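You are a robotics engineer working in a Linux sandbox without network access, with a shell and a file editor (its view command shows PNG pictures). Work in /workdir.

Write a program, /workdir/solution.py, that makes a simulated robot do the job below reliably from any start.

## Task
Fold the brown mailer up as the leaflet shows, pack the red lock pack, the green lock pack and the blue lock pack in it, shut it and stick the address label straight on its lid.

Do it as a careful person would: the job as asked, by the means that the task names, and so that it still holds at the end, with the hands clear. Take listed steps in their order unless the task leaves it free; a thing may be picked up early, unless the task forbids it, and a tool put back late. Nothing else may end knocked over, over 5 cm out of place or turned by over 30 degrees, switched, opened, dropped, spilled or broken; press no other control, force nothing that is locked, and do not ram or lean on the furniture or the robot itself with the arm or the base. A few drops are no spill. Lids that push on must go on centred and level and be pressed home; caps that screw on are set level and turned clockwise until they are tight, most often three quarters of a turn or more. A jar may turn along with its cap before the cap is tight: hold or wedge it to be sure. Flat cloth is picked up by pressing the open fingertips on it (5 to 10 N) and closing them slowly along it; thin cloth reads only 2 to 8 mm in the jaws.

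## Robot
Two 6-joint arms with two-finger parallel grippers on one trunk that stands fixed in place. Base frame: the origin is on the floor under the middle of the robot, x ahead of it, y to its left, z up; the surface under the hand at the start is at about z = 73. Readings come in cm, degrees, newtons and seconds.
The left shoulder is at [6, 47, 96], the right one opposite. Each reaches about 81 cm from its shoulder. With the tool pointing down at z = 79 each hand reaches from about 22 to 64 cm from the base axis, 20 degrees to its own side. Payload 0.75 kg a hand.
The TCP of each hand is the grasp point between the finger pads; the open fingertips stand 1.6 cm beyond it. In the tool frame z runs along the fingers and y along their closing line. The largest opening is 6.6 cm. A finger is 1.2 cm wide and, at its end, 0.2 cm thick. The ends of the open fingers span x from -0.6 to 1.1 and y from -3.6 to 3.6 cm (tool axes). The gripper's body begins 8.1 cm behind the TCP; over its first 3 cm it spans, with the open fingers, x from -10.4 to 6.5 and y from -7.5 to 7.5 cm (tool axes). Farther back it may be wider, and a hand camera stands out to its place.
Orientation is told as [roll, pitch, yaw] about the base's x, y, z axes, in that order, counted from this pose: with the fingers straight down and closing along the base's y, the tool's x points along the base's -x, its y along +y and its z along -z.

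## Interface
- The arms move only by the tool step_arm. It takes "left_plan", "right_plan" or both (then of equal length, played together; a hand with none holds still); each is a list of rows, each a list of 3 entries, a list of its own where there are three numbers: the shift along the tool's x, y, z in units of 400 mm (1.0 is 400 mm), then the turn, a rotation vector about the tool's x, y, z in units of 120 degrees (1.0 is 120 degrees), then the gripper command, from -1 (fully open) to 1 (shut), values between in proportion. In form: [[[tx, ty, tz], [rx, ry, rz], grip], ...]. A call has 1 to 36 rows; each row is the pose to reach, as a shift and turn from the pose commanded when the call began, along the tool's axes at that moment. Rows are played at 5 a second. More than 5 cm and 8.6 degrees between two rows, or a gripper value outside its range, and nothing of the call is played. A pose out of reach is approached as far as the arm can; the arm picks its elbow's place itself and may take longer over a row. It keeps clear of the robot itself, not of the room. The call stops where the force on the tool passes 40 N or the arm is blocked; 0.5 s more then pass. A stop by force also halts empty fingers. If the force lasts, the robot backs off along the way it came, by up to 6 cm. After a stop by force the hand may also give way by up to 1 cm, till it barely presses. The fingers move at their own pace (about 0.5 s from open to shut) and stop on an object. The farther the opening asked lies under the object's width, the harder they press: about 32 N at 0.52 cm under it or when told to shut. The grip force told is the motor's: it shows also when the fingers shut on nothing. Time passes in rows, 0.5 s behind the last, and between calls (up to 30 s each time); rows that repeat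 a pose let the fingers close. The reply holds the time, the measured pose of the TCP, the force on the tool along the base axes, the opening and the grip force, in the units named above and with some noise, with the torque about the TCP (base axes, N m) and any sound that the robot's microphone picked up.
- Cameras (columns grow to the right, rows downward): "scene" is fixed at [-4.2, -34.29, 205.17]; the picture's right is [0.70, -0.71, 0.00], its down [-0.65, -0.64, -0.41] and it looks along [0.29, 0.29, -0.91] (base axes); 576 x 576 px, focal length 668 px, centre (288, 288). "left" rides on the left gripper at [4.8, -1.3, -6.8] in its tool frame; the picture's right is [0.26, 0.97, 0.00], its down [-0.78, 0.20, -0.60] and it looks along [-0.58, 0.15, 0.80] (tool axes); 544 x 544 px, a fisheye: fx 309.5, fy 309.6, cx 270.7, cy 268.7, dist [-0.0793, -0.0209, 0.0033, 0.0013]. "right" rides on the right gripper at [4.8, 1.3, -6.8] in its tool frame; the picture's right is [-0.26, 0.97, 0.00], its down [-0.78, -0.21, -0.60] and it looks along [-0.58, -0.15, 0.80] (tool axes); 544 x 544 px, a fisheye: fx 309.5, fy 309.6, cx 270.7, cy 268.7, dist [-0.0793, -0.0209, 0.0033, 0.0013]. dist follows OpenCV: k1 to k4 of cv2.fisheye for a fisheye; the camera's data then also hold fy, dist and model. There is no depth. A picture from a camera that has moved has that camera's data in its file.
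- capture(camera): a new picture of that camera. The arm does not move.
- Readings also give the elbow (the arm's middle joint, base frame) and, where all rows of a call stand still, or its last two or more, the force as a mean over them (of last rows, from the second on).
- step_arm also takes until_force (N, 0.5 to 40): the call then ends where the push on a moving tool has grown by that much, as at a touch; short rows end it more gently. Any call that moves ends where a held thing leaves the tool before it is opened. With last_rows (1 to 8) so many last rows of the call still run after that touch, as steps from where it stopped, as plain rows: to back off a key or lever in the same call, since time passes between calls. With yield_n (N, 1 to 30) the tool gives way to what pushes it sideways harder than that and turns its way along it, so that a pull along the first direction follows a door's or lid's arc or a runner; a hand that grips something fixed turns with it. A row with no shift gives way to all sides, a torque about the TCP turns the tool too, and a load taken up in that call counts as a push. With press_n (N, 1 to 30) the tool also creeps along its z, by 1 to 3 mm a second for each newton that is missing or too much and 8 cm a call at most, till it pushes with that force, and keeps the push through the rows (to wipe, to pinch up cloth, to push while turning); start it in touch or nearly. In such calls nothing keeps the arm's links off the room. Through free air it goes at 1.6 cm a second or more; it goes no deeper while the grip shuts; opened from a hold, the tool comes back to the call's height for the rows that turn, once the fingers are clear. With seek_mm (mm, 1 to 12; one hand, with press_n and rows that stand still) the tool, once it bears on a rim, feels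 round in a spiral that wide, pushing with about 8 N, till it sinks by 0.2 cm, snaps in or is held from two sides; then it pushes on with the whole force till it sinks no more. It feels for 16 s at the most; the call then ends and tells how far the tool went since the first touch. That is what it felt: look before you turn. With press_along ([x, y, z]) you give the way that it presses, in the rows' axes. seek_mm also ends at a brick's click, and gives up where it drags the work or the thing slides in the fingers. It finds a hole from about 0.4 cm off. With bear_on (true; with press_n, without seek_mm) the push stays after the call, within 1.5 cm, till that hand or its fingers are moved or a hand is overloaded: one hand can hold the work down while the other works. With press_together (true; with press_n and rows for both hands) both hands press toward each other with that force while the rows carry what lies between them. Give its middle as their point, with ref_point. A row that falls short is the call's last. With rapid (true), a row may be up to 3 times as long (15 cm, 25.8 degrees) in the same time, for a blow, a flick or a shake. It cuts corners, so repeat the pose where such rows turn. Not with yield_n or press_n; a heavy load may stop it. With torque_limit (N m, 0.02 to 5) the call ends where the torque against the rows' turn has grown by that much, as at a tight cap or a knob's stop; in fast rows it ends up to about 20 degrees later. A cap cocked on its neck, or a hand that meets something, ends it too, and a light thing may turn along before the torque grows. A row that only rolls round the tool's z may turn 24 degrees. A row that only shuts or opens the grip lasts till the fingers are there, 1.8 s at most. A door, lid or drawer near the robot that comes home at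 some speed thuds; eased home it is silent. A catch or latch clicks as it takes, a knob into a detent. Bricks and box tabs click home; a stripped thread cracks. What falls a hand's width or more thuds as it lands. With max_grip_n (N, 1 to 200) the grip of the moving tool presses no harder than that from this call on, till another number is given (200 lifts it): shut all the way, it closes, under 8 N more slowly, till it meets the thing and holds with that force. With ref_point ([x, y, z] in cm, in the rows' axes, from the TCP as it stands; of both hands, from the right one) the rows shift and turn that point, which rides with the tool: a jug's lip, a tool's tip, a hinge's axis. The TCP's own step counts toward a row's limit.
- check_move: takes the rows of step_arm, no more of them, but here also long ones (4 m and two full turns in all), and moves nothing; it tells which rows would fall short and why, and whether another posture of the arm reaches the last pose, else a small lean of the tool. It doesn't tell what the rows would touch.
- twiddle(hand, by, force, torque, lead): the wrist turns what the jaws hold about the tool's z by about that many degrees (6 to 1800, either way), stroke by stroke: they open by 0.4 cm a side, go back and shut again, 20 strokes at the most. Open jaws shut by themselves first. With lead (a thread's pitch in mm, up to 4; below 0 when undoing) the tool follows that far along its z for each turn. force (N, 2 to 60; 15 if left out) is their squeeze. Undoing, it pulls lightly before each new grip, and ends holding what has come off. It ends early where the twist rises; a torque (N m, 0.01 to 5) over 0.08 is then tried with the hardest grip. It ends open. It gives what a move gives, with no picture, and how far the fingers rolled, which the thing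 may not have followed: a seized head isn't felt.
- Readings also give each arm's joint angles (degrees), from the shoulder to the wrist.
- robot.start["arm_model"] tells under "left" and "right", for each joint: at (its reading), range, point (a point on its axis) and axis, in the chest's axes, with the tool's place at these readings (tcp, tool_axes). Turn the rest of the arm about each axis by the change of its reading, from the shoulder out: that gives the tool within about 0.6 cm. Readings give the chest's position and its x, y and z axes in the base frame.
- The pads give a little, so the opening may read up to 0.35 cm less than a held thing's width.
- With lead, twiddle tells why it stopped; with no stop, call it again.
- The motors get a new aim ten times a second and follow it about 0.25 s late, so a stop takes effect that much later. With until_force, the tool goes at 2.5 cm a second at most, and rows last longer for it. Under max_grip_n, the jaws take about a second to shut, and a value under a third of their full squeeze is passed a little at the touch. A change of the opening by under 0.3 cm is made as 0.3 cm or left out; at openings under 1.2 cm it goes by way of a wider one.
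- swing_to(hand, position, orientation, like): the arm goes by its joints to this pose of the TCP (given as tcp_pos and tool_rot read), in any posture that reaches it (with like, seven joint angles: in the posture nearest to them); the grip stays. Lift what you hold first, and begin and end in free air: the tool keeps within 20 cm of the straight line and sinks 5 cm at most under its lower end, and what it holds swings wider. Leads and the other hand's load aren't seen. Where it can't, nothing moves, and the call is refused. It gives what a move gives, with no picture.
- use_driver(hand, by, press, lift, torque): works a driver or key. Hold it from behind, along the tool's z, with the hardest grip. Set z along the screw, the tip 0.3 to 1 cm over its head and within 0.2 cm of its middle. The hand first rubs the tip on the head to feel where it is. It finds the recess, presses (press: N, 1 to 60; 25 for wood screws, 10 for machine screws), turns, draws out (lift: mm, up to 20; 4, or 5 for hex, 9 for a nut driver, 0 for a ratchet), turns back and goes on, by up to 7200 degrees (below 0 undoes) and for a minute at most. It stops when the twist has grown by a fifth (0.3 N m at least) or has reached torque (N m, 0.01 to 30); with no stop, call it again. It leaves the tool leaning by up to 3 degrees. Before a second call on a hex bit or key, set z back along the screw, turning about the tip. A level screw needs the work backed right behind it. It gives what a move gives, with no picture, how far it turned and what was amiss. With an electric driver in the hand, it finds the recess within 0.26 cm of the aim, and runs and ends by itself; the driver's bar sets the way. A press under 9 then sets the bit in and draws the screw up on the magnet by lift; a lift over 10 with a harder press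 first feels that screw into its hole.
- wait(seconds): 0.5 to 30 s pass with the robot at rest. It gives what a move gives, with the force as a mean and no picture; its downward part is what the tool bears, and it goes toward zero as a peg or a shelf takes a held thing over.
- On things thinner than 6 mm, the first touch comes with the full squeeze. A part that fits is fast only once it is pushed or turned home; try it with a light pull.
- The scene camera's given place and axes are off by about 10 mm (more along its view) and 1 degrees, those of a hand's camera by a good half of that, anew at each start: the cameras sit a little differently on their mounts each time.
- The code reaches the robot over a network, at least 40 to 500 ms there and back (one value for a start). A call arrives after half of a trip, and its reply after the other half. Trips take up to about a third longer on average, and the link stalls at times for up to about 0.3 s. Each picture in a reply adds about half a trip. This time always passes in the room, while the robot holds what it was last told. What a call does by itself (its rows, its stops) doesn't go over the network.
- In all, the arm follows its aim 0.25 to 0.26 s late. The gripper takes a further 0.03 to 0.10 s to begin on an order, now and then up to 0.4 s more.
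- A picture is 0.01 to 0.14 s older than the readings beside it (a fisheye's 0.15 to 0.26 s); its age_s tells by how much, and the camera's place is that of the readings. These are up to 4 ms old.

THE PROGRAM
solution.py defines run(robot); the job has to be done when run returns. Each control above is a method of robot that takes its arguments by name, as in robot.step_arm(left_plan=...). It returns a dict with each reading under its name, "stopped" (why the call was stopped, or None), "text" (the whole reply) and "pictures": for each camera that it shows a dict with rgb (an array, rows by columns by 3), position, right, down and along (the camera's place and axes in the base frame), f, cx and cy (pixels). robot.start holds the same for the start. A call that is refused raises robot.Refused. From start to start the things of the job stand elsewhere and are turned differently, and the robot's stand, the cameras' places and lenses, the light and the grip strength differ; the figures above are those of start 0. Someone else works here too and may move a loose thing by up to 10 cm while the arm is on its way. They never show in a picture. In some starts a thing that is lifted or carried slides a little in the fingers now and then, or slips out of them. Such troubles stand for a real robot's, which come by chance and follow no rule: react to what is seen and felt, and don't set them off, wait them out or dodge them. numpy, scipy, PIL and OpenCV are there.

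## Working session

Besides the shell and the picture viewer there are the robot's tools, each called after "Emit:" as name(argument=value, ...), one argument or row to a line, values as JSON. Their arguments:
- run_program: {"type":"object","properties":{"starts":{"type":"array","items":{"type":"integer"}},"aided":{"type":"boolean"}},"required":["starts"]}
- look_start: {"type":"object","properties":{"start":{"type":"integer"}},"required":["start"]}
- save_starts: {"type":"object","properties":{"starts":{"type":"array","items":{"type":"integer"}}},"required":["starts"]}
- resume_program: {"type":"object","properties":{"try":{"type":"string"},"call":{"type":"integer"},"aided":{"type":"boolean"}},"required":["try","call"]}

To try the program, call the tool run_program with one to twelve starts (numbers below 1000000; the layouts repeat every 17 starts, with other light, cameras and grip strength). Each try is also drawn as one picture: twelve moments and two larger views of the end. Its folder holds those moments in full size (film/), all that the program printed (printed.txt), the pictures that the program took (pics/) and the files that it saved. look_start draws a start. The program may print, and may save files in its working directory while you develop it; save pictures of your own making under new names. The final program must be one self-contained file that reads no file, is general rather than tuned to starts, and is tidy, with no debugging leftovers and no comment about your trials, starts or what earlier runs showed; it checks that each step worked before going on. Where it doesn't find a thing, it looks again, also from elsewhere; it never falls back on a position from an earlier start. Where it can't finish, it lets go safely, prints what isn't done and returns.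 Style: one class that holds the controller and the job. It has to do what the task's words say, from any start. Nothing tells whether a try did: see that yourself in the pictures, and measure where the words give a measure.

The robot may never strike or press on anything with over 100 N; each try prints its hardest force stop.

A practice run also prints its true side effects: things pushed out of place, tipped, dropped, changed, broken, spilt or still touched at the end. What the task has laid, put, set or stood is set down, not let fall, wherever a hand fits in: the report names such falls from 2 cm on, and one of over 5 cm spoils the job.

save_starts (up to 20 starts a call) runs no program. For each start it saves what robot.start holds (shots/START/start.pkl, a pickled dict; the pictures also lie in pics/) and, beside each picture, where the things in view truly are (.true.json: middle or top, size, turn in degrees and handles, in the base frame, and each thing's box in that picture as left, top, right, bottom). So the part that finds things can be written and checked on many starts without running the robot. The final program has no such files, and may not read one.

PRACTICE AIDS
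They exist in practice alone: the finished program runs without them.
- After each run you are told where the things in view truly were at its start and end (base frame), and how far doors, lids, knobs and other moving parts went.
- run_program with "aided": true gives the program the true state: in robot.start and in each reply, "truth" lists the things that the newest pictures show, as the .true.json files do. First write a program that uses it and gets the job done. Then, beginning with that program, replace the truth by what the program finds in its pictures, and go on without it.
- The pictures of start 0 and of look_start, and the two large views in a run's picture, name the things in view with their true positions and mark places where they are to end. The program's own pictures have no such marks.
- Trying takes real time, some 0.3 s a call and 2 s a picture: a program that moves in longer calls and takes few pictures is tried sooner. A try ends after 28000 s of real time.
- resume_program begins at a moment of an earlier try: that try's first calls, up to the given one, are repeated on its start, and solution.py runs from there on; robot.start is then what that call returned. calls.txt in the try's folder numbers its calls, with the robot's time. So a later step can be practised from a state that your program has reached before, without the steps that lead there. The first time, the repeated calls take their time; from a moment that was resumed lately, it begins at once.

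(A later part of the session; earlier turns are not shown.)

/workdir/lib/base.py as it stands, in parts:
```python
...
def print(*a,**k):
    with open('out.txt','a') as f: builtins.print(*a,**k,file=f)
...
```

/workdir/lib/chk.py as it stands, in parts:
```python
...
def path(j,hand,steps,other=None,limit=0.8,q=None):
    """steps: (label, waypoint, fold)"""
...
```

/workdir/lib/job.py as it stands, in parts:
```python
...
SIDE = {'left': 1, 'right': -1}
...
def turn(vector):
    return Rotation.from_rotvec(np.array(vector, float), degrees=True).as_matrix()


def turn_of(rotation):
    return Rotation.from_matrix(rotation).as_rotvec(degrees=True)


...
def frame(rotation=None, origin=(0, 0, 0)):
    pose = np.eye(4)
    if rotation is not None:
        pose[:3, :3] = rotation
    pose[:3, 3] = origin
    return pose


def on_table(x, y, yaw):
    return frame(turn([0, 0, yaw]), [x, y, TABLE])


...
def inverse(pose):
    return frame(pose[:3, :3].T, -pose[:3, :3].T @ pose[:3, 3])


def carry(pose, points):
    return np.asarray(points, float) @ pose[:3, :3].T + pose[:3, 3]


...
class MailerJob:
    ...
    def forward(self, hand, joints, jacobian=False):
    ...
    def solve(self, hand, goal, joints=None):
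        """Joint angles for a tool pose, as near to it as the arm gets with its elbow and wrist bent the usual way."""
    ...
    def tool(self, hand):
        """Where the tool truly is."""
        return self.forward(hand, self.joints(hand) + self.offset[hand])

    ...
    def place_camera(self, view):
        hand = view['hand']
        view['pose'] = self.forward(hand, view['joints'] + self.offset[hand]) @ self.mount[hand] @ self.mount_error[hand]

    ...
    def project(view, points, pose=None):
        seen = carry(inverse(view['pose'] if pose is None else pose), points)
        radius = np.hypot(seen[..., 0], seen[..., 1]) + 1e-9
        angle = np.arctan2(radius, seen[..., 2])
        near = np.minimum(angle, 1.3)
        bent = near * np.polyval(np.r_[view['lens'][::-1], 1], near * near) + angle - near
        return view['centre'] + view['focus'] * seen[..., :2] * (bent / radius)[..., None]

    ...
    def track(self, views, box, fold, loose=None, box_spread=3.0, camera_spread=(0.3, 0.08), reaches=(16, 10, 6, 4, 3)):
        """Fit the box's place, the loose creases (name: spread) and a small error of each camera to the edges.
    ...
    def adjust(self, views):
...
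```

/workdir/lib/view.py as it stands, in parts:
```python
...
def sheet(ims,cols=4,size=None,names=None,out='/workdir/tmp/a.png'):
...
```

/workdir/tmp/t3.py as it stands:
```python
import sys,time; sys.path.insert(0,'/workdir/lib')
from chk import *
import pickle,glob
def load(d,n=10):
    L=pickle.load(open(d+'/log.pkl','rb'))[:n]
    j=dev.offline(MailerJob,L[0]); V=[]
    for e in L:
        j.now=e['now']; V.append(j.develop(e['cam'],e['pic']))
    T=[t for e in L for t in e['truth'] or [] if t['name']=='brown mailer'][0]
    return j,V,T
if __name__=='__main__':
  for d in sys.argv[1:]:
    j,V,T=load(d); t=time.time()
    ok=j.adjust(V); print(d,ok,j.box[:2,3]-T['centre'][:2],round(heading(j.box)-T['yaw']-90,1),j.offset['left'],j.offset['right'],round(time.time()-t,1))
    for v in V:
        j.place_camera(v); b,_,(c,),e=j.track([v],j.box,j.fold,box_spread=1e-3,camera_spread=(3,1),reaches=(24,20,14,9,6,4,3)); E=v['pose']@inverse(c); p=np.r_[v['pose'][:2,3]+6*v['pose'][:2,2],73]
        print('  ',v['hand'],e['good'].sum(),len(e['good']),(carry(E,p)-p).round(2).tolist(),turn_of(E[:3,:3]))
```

```bash
cd /workdir && cat > tmp/t4.py <<'EOF'
import sys; sys.path.insert(0,'/workdir/tmp')
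from t3 import *
np.set_printoptions(precision=2)
j,V,T=load('runs/091_start10'); j.adjust(V); B=on_table(*T['centre'][:2],T['yaw']+90)
S=[]
for v in V:
    j.place_camera(v); b,_,(c,),e=j.track([v],j.box,j.fold,box_spread=1e-3,camera_spread=(3,1),reaches=(24,20,14,9,6,4,3)); S.append((v,B@inverse(j.box)@c))
for h in SIDE:
  print(h)
  for v,c in S:
    if v['hand']==h:
        raw=j.forward(h,v['joints']); tool=c@inverse(j.mount[h]); q=j.solve(h,tool,v['joints'])
        print('  q',v['joints'].round(),'dq',(q-v['joints']).round(1),'base',(tool[:3,3]-raw[:3,3]),turn_of(tool[:3,:3]@raw[:3,:3].T),'tool',(inverse(raw)@tool)[:3,3],turn_of((inverse(raw)@tool)[:3,:3]))
  for sp in ([1,1,1,2.5,1.5,1.5,.5,.5,.5,.35,.35,.35],[3]*6+[.5]*3+[.35]*3,[3]*6+[1]*6):
    def mis(x):
        j.offset[h],j.mount_error[h]=x[:6],frame(turn(x[6:9]),x[9:]); f=[]
        for v,c in S:
            if v['hand']==h:
                j.place_camera(v); E=v['pose']@inverse(c); p=np.r_[v['pose'][:2,3]+6*v['pose'][:2,2],73]; f+=[*(carry(E,p)-p)/.1,*turn_of(E[:3,:3])/.4]
        return np.r_[f,x/sp]
    r=least_squares(mis,np.zeros(12)); print(r.x,np.linalg.norm(r.fun[:-12].reshape(-1,6),axis=1))
L=pickle.load(open('runs/091_start10/log.pkl','rb'))
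for e in L[:4]: print({k:v for k,v in e['pic'].items() if k!='rgb'}, e['now'][e['cam']+'_tcp_pos'], e['now'][e['cam']+'_joint angles'])
EOF
python3 tmp/t4.py
```

```text
left
  q [44. 17. 92.  7. 78. 42.] dq [-0.6 -0.7  0.4  0.2  0.9  2.2] base [-0.14  0.58  0.34] [0.7  0.67 2.69] tool [ 0.2   0.58 -0.31] [-0.23  0.67 -2.77]
  q [ 52.  20. 102.   0.  58.  97.] dq [-0.5  0.  -0.5  1.1  1.5  1.5] base [-0.07  0.18  0.22] [0.22 1.32 2.54] tool [-0.08  0.18 -0.22] [-1.09  0.78 -2.54]
  q [ 41.  13. 120.  46.  34.   4.] dq [-0.7 -0.6  0.2 -1.5  1.4  4. ] base [-0.09  0.63  0.18] [0.71 2.25 2.28] tool [ 0.09  0.44 -0.49] [-0.72  0.69 -3.12]
  q [ 38.  11. 120.  33.  38. -77.] dq [-1.4 -0.7  0.5 -0.2  0.4  2.1] base [0.43 0.84 0.19] [0.08 0.96 2.97] tool [ 0.68  0.42 -0.54] [-0.4   0.08 -3.1 ]
  q [ 49.  15. 109.  -0.  56. -26.] dq [-1.  -0.6  0.5 -0.3  0.1  2. ] base [0.37 0.7  0.16] [ 0.23 -0.16  2.81] tool [ 0.58  0.54 -0.16] [-0.21  0.2  -2.8 ]
[-0.57  0.07  0.11  0.28  0.1   1.91  0.19  0.66  0.18  0.21  0.04 -0.44] [0.62 1.34 1.74 1.3  1.82]
[-0.56  0.06  0.11  0.27  0.09  2.09  0.19  0.57  0.3   0.23  0.04 -0.44] [0.63 1.37 1.71 1.29 1.82]
[-0.56  0.16  0.05  0.28  0.1   1.95  0.18  0.67  0.21  0.21  0.05 -0.48] [0.78 1.33 1.59 1.27 1.85]
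right
  q [44. 18. 91.  7. 79. 42.] dq [-1.5  0.7 -3.3  1.6  5.6  0.1] base [ 0.19 -0.52  1.38] [-0.74  3.33 -1.37] tool [ 0.06 -0.52 -1.39] [0.49 3.33 1.48]
  q [ 52.  20. 102.  -0.  58.  97.] dq [-1.  -0.1 -2.3  1.2  5.3  0.4] base [ 0.03 -0.53  1.16] [-1.64  2.6  -1.98] tool [-0.4  -0.36 -1.16] [3.   0.7  1.97]
  q [ 41.  13. 120.  46.  33.   4.] dq [-2.6 -0.9 -0.7  0.8  4.8  0.4] base [ 0.25 -0.76  1.08] [ 1.23  3.39 -0.88] tool [-0.25 -0.07 -1.32] [-1.22  2.42  2.54]
  q [ 38.  11. 120.  33.  38. -77.] dq [-3.  -0.5 -1.1  2.1  5.1 -1.2] base [ 0.33 -0.91  0.92] [ 1.2   3.69 -1.19] tool [ 0.44 -0.33 -1.22] [-2.83 -1.22  2.65]
  q [ 49.  15. 109.  -0.  56. -26.] dq [-2.  -0.8 -1.4  2.   4.6 -0.7] base [ 0.12 -0.93  1.13] [-0.73  2.94 -2.3 ] tool [ 0.87 -0.36 -1.13] [-2.65  1.47  2.3 ]
[-1.56  0.7  -1.15  1.77  3.23 -0.22 -0.22  0.11  0.07 -0.11  0.46 -0.94] [1.39 1.25 1.55 1.69 0.51]
[-1.6   0.87 -1.32  1.81  3.35 -0.29 -0.27  0.11  0.09 -0.11  0.46 -0.98] [1.19 1.18 1.53 1.43 0.54]
[-1.59  1.18 -1.51  1.84  3.41 -0.28 -0.38  0.17  0.1  -0.14  0.51 -1.12] [0.88 1.08 1.25 1.26 0.77]
{'position': array([ 29.75,  15.96, 101.14]), 'right': array([-0.25,  0.97,  0.04]), 'down': array([0.87, 0.21, 0.46]), 'along': array([ 0.43,  0.15, -0.89]), 'f': 309.5, 'cx': 270.7, 'cy': 268.7, 'fy': 309.6, 'dist': array([-0.08, -0.02,  0.  ,  0.  ]), 'model': 'fisheye', 'age_s': 0.214} [33.25, 17.19, 93.59] [44.1, 16.9, 0.0, 92.0, 7.1, 78.3, 42.3]
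{'position': array([ 30.06, -15.68, 101.13]), 'right': array([ 0.25,  0.97, -0.05]), 'down': array([ 0.87, -0.2 ,  0.45]), 'along': array([ 0.43, -0.15, -0.89]), 'f': 309.5, 'cx': 270.7, 'cy': 268.7, 'fy': 309.6, 'dist': array([-0.08, -0.02,  0.  ,  0.  ]), 'model': 'fisheye', 'age_s': 0.173} [33.49, -16.94, 93.63] [44.1, 17.6, 0.0, 90.8, 7.2, 79.0, 42.3]
{'position': array([28.71, 10.08, 93.19]), 'right': array([-0.87,  0.5 ,  0.  ]), 'down': array([0.4 , 0.69, 0.6 ]), 'along': array([ 0.3 ,  0.52, -0.8 ]), 'f': 309.5, 'cx': 270.7, 'cy': 268.7, 'fy': 309.6, 'dist': array([-0.08, -0.02,  0.  ,  0.  ]), 'model': 'fisheye', 'age_s': 0.199} [31.19, 14.31, 86.35] [52.3, 20.0, 0.0, 101.9, 0.1, 58.3, 97.3]
{'position': array([ 28.7 , -10.08,  93.18]), 'right': array([ 0.86,  0.51, -0.  ]), 'down': array([ 0.41, -0.69,  0.6 ]), 'along': array([ 0.3 , -0.52, -0.8 ]), 'f': 309.5, 'cx': 270.7, 'cy': 268.7, 'fy': 309.6, 'dist': array([-0.08, -0.02,  0.  ,  0.  ]), 'model': 'fisheye', 'age_s': 0.181} [31.15, -14.32, 86.41] [52.5, 19.9, 0.0, 101.8, -0.1, 58.6, 97.2]
```

```bash
cd /workdir && python3 - <<'EOF'
import pickle,glob
for d in sorted(glob.glob('runs/*')):
    try: L=pickle.load(open(d+'/log.pkl','rb'))
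    except Exception as e: continue
    if len(L)>=10 and L[0]['now']['clock']<8: print(d,len(L),[e['cam'][0] for e in L[:10]]==list('lr'*5), L[0]['truth'] is not None)
EOF
cat > tmp/t5.py <<'EOF'
import sys; sys.path.insert(0,'/workdir/tmp')
from t3 import *
ims=[]
for d in ('runs/091_start10','runs/091_start21','runs/091_start1','runs/091_start13'):
    j,V,T=load(d)
    for h in SIDE:
        v=[v for v in V if v['hand']==h]; m=np.max([x['light'] for x in v],0)
        im=np.clip((m-3)*100,0,255).astype(np.uint8); im=np.repeat(im[...,None],3,2)
        P=j.project(v[0],np.array([[x,s*y,1.6] for s in(1,-1) for x in(-0.3,0.8) for y in (3.3,3.5)]),j.mount[h])
        for s in (0,1):
            c=P[4*s:4*s+4].mean(0).astype(int); cr=cv2.resize(im[c[1]-45:c[1]+45,c[0]-45:c[0]+45],None,fx=4,fy=4,interpolation=cv2.INTER_CUBIC)
            for p in P[4*s:4*s+4]: cv2.circle(cr,tuple(((p-c+45.5)*4).astype(int)),3,(255,0,0),-1)
            ims.append(cr)
view.sheet(ims,4,360)
EOF
python3 tmp/t5.py
```

```text
Traceback (most recent call last):
  File "<stdin>", line 5, in <module>
KeyError: 'now'
```

View /workdir/tmp/a.png

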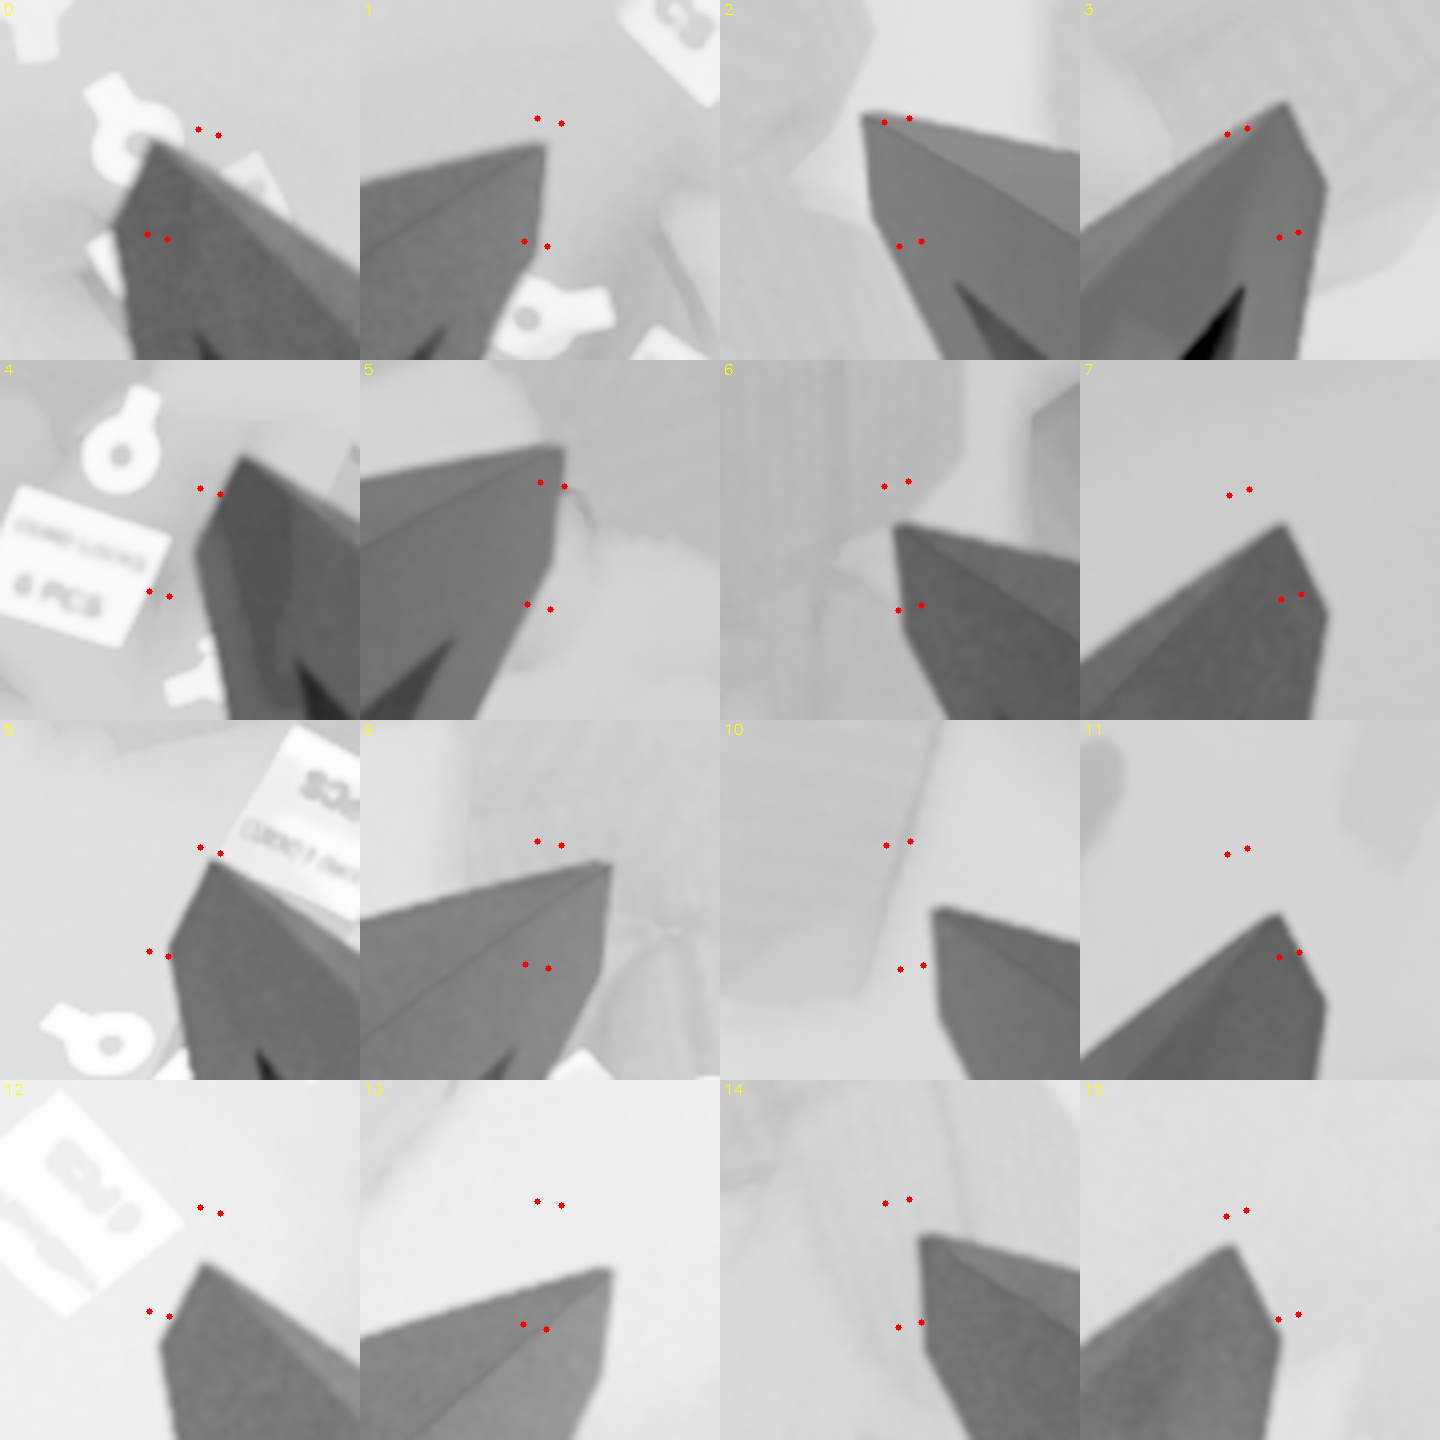

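```bash
cd /workdir; wc -l src/*; cat src/00_head.py src/10_motion.py
```

```text
  135 src/00_head.py
  227 src/10_motion.py
  315 src/20_vision.py
  120 src/25_things.py
   94 src/30_hands.py
  134 src/40_packs.py
  252 src/50_fold.py
  114 src/60_shut.py
  111 src/70_label.py
  179 src/80_job.py
 1681 total
"""Fold the brown mailer, pack the three lock packs, shut it and label it.

Lengths are in cm and angles in degrees. A pose is a 4 x 4 matrix. The box frame lies
on the table under the middle of the mailer's base, with X toward the lid and Y to the
left. Hand poses in it are written for either hand alike, with Y toward that hand's side.
"""
import cv2
import numpy as np
from scipy.ndimage import gaussian_filter, map_coordinates
from scipy.optimize import least_squares
from scipy.spatial import ConvexHull
from scipy.spatial.transform import Rotation

SIDE = {'left': 1, 'right': -1}
OTHER = {'left': 'right', 'right': 'left'}
TABLE = 73.0
CARD = 0.3
OPEN = 6.6
PACK = np.array([7.2, 4.8, 2.0])
LABEL = np.array([9.0, 6.0, 0.0])
FEEDER = np.array([12.0, 12.0, 7.5])
COLOURS = ('red', 'green', 'blue')
JOINTS = [0, 1, 3, 4, 5, 6]
PLAY = np.array([0.14, 0.76, 0.48, 0.15, 0.2, 0.13])  # how far friction lets each joint trail
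STIFFNESS = np.array([130, 500, 500, 140, 140, 60])  # of each joint, in N cm a degree
DOWN = np.diag([-1.0, 1.0, -1.0])
UP = np.array([0.0, 0.0, 1.0])


def turn(vector):
    return Rotation.from_rotvec(np.array(vector, float), degrees=True).as_matrix()


def turn_of(rotation):
    return Rotation.from_matrix(rotation).as_rotvec(degrees=True)


def tool_axes(angles):
    return Rotation.from_euler('xyz', angles, degrees=True).as_matrix() @ DOWN


def frame(rotation=None, origin=(0, 0, 0)):
    pose = np.eye(4)
    if rotation is not None:
        pose[:3, :3] = rotation
    pose[:3, 3] = origin
    return pose


def on_table(x, y, yaw):
    return frame(turn([0, 0, yaw]), [x, y, TABLE])


FLOOR = on_table(0, 0, 0)


def heading(pose):
    return np.degrees(np.arctan2(pose[1, 0], pose[0, 0]))


def inverse(pose):
    return frame(pose[:3, :3].T, -pose[:3, :3].T @ pose[:3, 3])


def carry(pose, points):
    return np.asarray(points, float) @ pose[:3, :3].T + pose[:3, 3]


def unit(vectors):
    vectors = np.asarray(vectors, float)
    return vectors / (np.linalg.norm(vectors, axis=-1, keepdims=True) + 1e-12)


def between(a, b, share):
    swing = turn(share * turn_of(a[:3, :3].T @ b[:3, :3]))
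    return frame(a[:3, :3] @ swing, a[:3, 3] + share * (b[:3, 3] - a[:3, 3]))


def apart(a, b):
    """Distance and angle between two poses."""
    return np.linalg.norm(a[:3, 3] - b[:3, 3]), np.linalg.norm(turn_of(a[:3, :3].T @ b[:3, :3]))


def sin(angle):
    return np.sin(np.radians(angle))


def cos(angle):
    return np.cos(np.radians(angle))


def corners(size):
    """The corners of a block that stands on the origin."""
    return np.array([[x, y, z] for x in (-0.5, 0.5) for y in (-0.5, 0.5) for z in (0, 1)]) * size


def outside(outline, points):
    """How far each point lies outside the convex hull of an outline in the plane (below 0: inside)."""
    sides = ConvexHull(outline[:, :2]).equations
    return (points[..., :2] @ sides[:, :2].T + sides[:, 2]).max(-1)


def blank_panels():
    """The flat blank. Each panel: parent, crease's distance, outward direction, outline."""
    def both(half):
        return half + [(x, -y) for x, y in half[::-1]]

    ear = [(6.3, 9), (6.3, 14.2), (6.6, 14.45), (10.55, 14.45), (11.95, 12.1), (12.1, 9)]
    wing = [(12.5, 8.2), (13.1, 10), (14.2, 11.35), (15.6, 12.45), (17.5, 13.6), (21.1, 13.6), (23.05, 8.2)]
    inner = [(-5.7, 16.3), (-5.5, 22.55), (-4.3, 22.55), (-4.1, 22.85), (-2.2, 22.85), (-1.9, 22.55)]
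    inner += [(-x, y) for x, y in inner[::-1]]
    panels = {
        'base': (None, 0, (0, 0), both([(-5.9, 9.33), (5.9, 9.33)])),
        'front': ('base', 5.9, (-1, 0), both([(-11.0, 0.01), (-12.2, 1.3), (-12.2, 9), (-5.9, 9)])),
        'back': ('base', 5.9, (1, 0), both([(5.9, 9), (12.2, 9)])),
        'lid': ('back', 12.2, (1, 0), both([(12.2, 8.2), (23.7, 8.2)])),
        'tuck': ('lid', 23.7, (1, 0), both([(23.7, 7.75), (27.4, 7.75), (28.8, 7.2), (29.35, 5.8)])),
    }
    for side, s in SIDE.items():
        for name, parent, crease, outline in (
                ('front ear', 'front', 9.0, [(-x, y) for x, y in ear]),
                ('back ear', 'back', 9.0, ear),
                ('wing', 'lid', 8.2, wing),
                ('outer', 'base', 9.33, [(-6.05, 9.33), (-6.05, 15.64), (6.05, 15.64), (6.05, 9.33)]),
                ('top', f'{side} outer', 15.64, [(-6.05, 15.64), (-5.7, 16.3), (5.7, 16.3), (6.05, 15.64)]),
                ('inner', f'{side} top', 16.3, inner)):
            panels[f'{side} {name}'] = (parent, crease, (0, s), [(x, s * y) for x, y in outline])
    return panels


PANELS = blank_panels()
NAMES = list(PANELS)
Failed = RuntimeError  # a step could not be done


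class MailerJob:
    """Drives the two arms through the job and watches the work with the hand cameras."""

    def __init__(self, robot):
        self.robot = robot
        self.now = robot.start
        self.chain, self.mount, self.sent, self.aim, self.width = {}, {}, {}, {}, {}
        self.offset = {hand: np.zeros(6) for hand in SIDE}  # true joint angles less the read ones
        self.sag = {hand: 0.2 * np.eye(6)[1] for hand in SIDE}  # where the joints rest beside their command
        self.slack = {hand: np.zeros(6) for hand in SIDE}  # the side of its play each joint is driven on
        self.force = {hand: np.zeros(3) for hand in SIDE}  # what each fingertip is meant to push with
        self.bend = {hand: np.zeros(6) for hand in SIDE}  # how far that force bends the joints
        self.mount_error = {hand: frame() for hand in SIDE}
        self.grey = {}
        self.box = on_table(28, 0, 0)
        self.fold = dict.fromkeys(NAMES, 0.0)
        self.line = 0.0  # the y on which the mailer is worked on
        self.leftmost = 0.0  # the greatest y on which a pack is known to have the table under it
        self.packs = {}
        self.label = None  # its pose on the feeder
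        self.prepare_blank()
        for hand in SIDE:
            self.chain[hand] = self.read_chain(robot.start['arm_model'][hand])
            self.mount[hand] = inverse(self.read_pose(hand)) @ self.camera_pose(robot.start['pictures'][hand])
            self.width[hand] = OPEN
            self.sent[hand] = self.read_pose(hand)
            self.aim[hand] = self.joints(hand)

    # ------------------------------------------------------------------ arms

    def read_chain(self, model):
        axes = unit(np.array(model['axis'])[JOINTS])
        chest = np.array(self.now['chest position'])
        tool = Rotation.from_matrix(np.array(model['tool_axes']).T).as_matrix()
        return dict(zero=np.array(model['at'])[JOINTS], limits=np.array(model['range'])[JOINTS],
                    points=np.array(model['point'])[JOINTS] + chest, axes=axes,
                    cross=np.array([np.cross(np.eye(3), axis) for axis in axes]),
                    tool=frame(tool, np.array(model['tcp']) + chest))

    def forward(self, hand, joints, jacobian=False):
        chain = self.chain[hand]
        rotation, origin, points, axes = np.eye(3), np.zeros(3), [], []
        for point, axis, cross, angle in zip(chain['points'], chain['axes'], chain['cross'], joints - chain['zero']):
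            points.append(rotation @ point + origin)
            axes.append(rotation @ axis)
            step = np.eye(3) + sin(angle) * cross + (1 - cos(angle)) * cross @ cross
            origin = origin + rotation @ (point - step @ point)
            rotation = rotation @ step
        pose = frame(rotation, origin) @ chain['tool']
        if not jacobian:
            return pose
        return pose, np.vstack([np.cross(axes, pose[:3, 3] - np.array(points)).T, np.transpose(axes)])

    def solve(self, hand, goal, joints=None):
        """Joint angles for a tool pose, as near to it as the arm gets with its elbow and wrist bent the usual way."""
        limits = self.chain[hand]['limits']
        low = np.maximum(limits[:, 0] + 2, [-180, -180, 12, -160, 12, -180]) + self.offset[hand]
        high = np.minimum(limits[:, 1] - 1.5, [180, 180, 180, 160, 180, 180]) + self.offset[hand]
        if joints is None:
            joints = np.array([45, 25, 85, 0, 70, 45.0])
            twist = (inverse(self.forward(hand, joints)) @ goal)[:2, :2]
            spin = np.degrees(np.arctan2(twist[1, 0] - twist[0, 1], np.trace(twist)))
            joints[5] += spin * np.sign(self.chain[hand]['axes'][5] @ self.chain[hand]['tool'][:3, 2])
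            tries = [self.solve(hand, goal, np.clip(joints + [0, 0, 0, 0, 0, lap], low, high))
                     for lap in (0, -360, 360) if abs(joints[5] + lap) < 260]
            return min(tries, key=lambda joints: np.dot(apart(self.forward(hand, joints), goal), [5, 1]))
        weight = np.array([1, 1, 1, 12, 12, 12])
        for _ in range(40):
            pose, jacobian = self.forward(hand, joints, True)
            miss = np.r_[goal[:3, 3] - pose[:3, 3], np.radians(turn_of(goal[:3, :3] @ pose[:3, :3].T))] * weight
            jacobian = jacobian * weight[:, None]
            pull = jacobian.T @ miss
            jacobian[:, ((joints <= low) & (pull < 0)) | ((joints >= high) & (pull > 0))] = 0
            step = np.degrees(np.linalg.solve(jacobian.T @ jacobian + 0.3 * np.eye(6), jacobian.T @ miss))
            joints = np.clip(joints + step * min(1, 15 / (np.abs(step).max() + 1e-9)), low, high)
            if np.abs(step).max() < 0.01:
                break
        return joints

    def route(self, hand, way):
        """The waypoints, with more between them where a wide turn has to follow the wrist's own joints."""
        last, joints, route = (self.aimed(hand), self.width[hand]), self.aim[hand] + self.offset[hand], []
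        for pose, width, force in way:
            goal = self.solve(hand, pose)
            count = int(np.abs(goal - joints)[3:].max() / 21) + 1
            for share in np.arange(1, count) / count:
                turned = self.forward(hand, joints + share * (goal - joints))[:3, :3]
                route.append((frame(turned, between(last[0], pose, share)[:3, 3]), last[1] + share * (width - last[1]), force))
            route.append((pose, width, force))
            last, joints = (pose, width), goal
        return route

    def read_pose(self, hand):
        return frame(tool_axes(self.now[hand + '_tool_rot']), self.now[hand + '_tcp_pos'])

    def joints(self, hand, pose=None):
        """The joint angles as read, refined by the finer reading of the tool's pose."""
        goal = self.read_pose(hand) if pose is None else pose
        joints = np.array(self.now[hand + '_joint angles'])[JOINTS]
        weight = np.array([1, 1, 1, 20, 20, 20])
        for _ in range(4):
            pose, jacobian = self.forward(hand, joints, True)
            miss = np.r_[goal[:3, 3] - pose[:3, 3], np.radians(turn_of(goal[:3, :3] @ pose[:3, :3].T))] * weight
            jacobian = jacobian * weight[:, None]
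            joints = joints + np.degrees(np.linalg.solve(jacobian.T @ jacobian + np.eye(6), jacobian.T @ miss))
        return joints

    def tool(self, hand):
        """Where the tool truly is."""
        return self.forward(hand, self.joints(hand) + self.offset[hand])

    def aimed(self, hand):
        """Where the tool was last meant to be."""
        return self.forward(hand, self.aim[hand] + self.offset[hand])

    def move(self, left=None, right=None, pace=3.0, touching=False, rest=0, **options):
        """Take the hands through their waypoints, each (pose, opening, force); False if that was cut short.

        In free air the way starts from the measured pose, and what is missed at its end
        corrects the estimate of the sag.
        """
        ways = {hand: way if isinstance(way, list) else [way]
                for hand, way in (('left', left), ('right', right)) if way is not None}
        if not touching:
            self.restart(ways)
            ways = {hand: self.route(hand, way) for hand, way in ways.items()}
        last = {hand: (self.aimed(hand), self.width[hand], self.force[hand]) for hand in ways}
        rows = []
        for index in range(max(map(len, ways.values()))):
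            goal = {hand: way[min(index, len(way) - 1)] for hand, way in ways.items()}
            gaps = np.array([[*apart(last[hand][0], goal[hand][0]), np.linalg.norm(goal[hand][2] - last[hand][2])]
                             for hand in ways])
            count = max(1, int(np.ceil((gaps / [pace, min(7.0, 6 * pace), 4.0]).max() - 0.02)))
            for share in np.arange(1, count + 1) / count:
                rows.append({})
                for hand in ways:
                    width, force = (a + share * (b - a) for a, b in zip(last[hand][1:], goal[hand][1:]))
                    rows[-1][hand] = self.lead(hand, between(last[hand][0], goal[hand][0], share), force), width
            last = goal
        done = self.play(rows + rows[-1:] * rest, **options)
        if not done:
            self.restart(ways)
        elif not touching:
            for hand in ways:
                miss = np.clip(self.joints(hand) - self.aim[hand], -1, 1)
                self.sag[hand] = np.clip(self.sag[hand] + 0.25 * miss * np.abs(self.slack[hand]), -2, 2)
        return done

    def restart(self, hands):
        for hand in hands:
            self.aim[hand], self.force[hand], self.bend[hand] = self.joints(hand), np.zeros(3), np.zeros(6)

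    def lead(self, hand, pose, force):
        """The command that brings the tool from its last aim to this true pose, pushing with this force.

        The joints are led by what the force bends them and by their friction's play.
        """
        joints = self.solve(hand, pose, self.aim[hand] + self.offset[hand]) - self.offset[hand]
        bend = self.forward(hand, joints, True)[1].T @ np.r_[force, np.cross(1.6 * pose[:3, 2], force)] / STIFFNESS
        step = joints + bend - self.aim[hand] - self.bend[hand]
        self.slack[hand] = np.clip(self.slack[hand] + step / 0.1, -1, 1)
        self.aim[hand], self.force[hand], self.bend[hand] = joints, force, bend
        lever = np.linalg.norm((pose[:3, 3] - 12 * pose[:3, 2] - self.chain[hand]['points'][1])[:2]) / 50
        shoulder = np.eye(6)[1] * (lever - 0.8)  # the shoulder sags and sticks more, the farther the arm reaches
        return self.forward(hand, joints + bend - self.sag[hand] - shoulder + (PLAY + 0.55 * shoulder) * self.slack[hand])

    def play(self, rows, **options):
        """Send rows of {hand: (command, opening)}, split to the limits of step_arm."""
        last, steps = {hand: self.sent[hand] for hand in rows[0]}, []
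        for row in rows:
            gaps = np.array([apart(last[hand], row[hand][0]) for hand in row])
            count = max(1, int(np.ceil((gaps / [4.8, 8.4]).max())))
            steps += [{hand: (between(last[hand], pose, (k + 1) / count), width) for hand, (pose, width) in row.items()}
                      for k in range(count)]
            last = {hand: row[hand][0] for hand in row}
        for first in range(0, len(steps), 36):
            part, plans = steps[first:first + 36], {}
            for hand in last:
                shifts = [(inverse(self.sent[hand]) @ row[hand][0], row[hand][1]) for row in part]
                plans[hand + '_plan'] = [[(shift[:3, 3] / 40).tolist(), (turn_of(shift[:3, :3]) / 120).tolist(),
                                          float(np.clip(1 - 2 * width / OPEN, -1, 1))] for shift, width in shifts]
            self.now = self.robot.step_arm(**plans, **options)
            short = [hand for hand in last if self.now['stopped'] or f'{hand} hand out of reach' in self.now['text']]
            for hand in last:
                self.sent[hand] = self.read_pose(hand) if hand in short else part[-1][hand][0]
                self.width[hand] = part[-1][hand][1]
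            if short:
                return False
        return True

    def go(self, left=None, right=None, within=0.25, **options):
        """Move through free air, then take up what the hands still miss."""
        ways = {hand: way if isinstance(way, list) else [way]
                for hand, way in (('left', left), ('right', right)) if way is not None}
        done = self.move(**ways, **options)
        for _ in range(2):
            off = {hand: way[-1] for hand, way in ways.items() if apart(self.tool(hand), self.aimed(hand))[0] > within}
            if done and off:
                done = self.move(**off)
        return done

    def grip(self, hand, width, **options):
        self.play([{hand: (self.sent[hand], width)}] * 3, **options)

    def tip(self, hand, point, angles, width=0.0, finger=0, place=None, force=(0, 0, 0)):
        """The waypoint that puts a fingertip on a point of the box frame (Y toward this hand's side).

        The angles are the wrist's lean toward its own side, its lean ahead and its spin. Finger -1
        is the one on the hand's own side at no spin, 1 the other, 0 the middle between them.
        """
        s = -SIDE[hand]
        rotation = Rotation.from_euler('XYZ', np.multiply(angles, [s, 1, s]), degrees=True).as_matrix() @ DOWN
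        end = [0.25, s * finger * (width / 2 + 0.1), 1.6]
        pose = frame(rotation, np.array(point, float) * [1, -s, 1] - rotation @ end)
        place = self.box if place is None else place
        return place @ pose, width, place[:3, :3] @ np.multiply(force, [1, -s, 1])

    def tip_at(self, hand, finger=0):
        """Where that fingertip is, in the same terms."""
        s = -SIDE[hand]
        end = [0.25, s * finger * (self.now[hand + '_width'] / 2 + 0.1), 1.6]
        return carry(inverse(self.box) @ self.tool(hand), end) * [1, -s, 1]

    def shifted(self, hand, shift, width=None, force=(0, 0, 0)):
        """The waypoint that lies this far, in base axes, from the last aim."""
        return frame(None, shift) @ self.aimed(hand), self.width[hand] if width is None else width, np.array(force, float)
```

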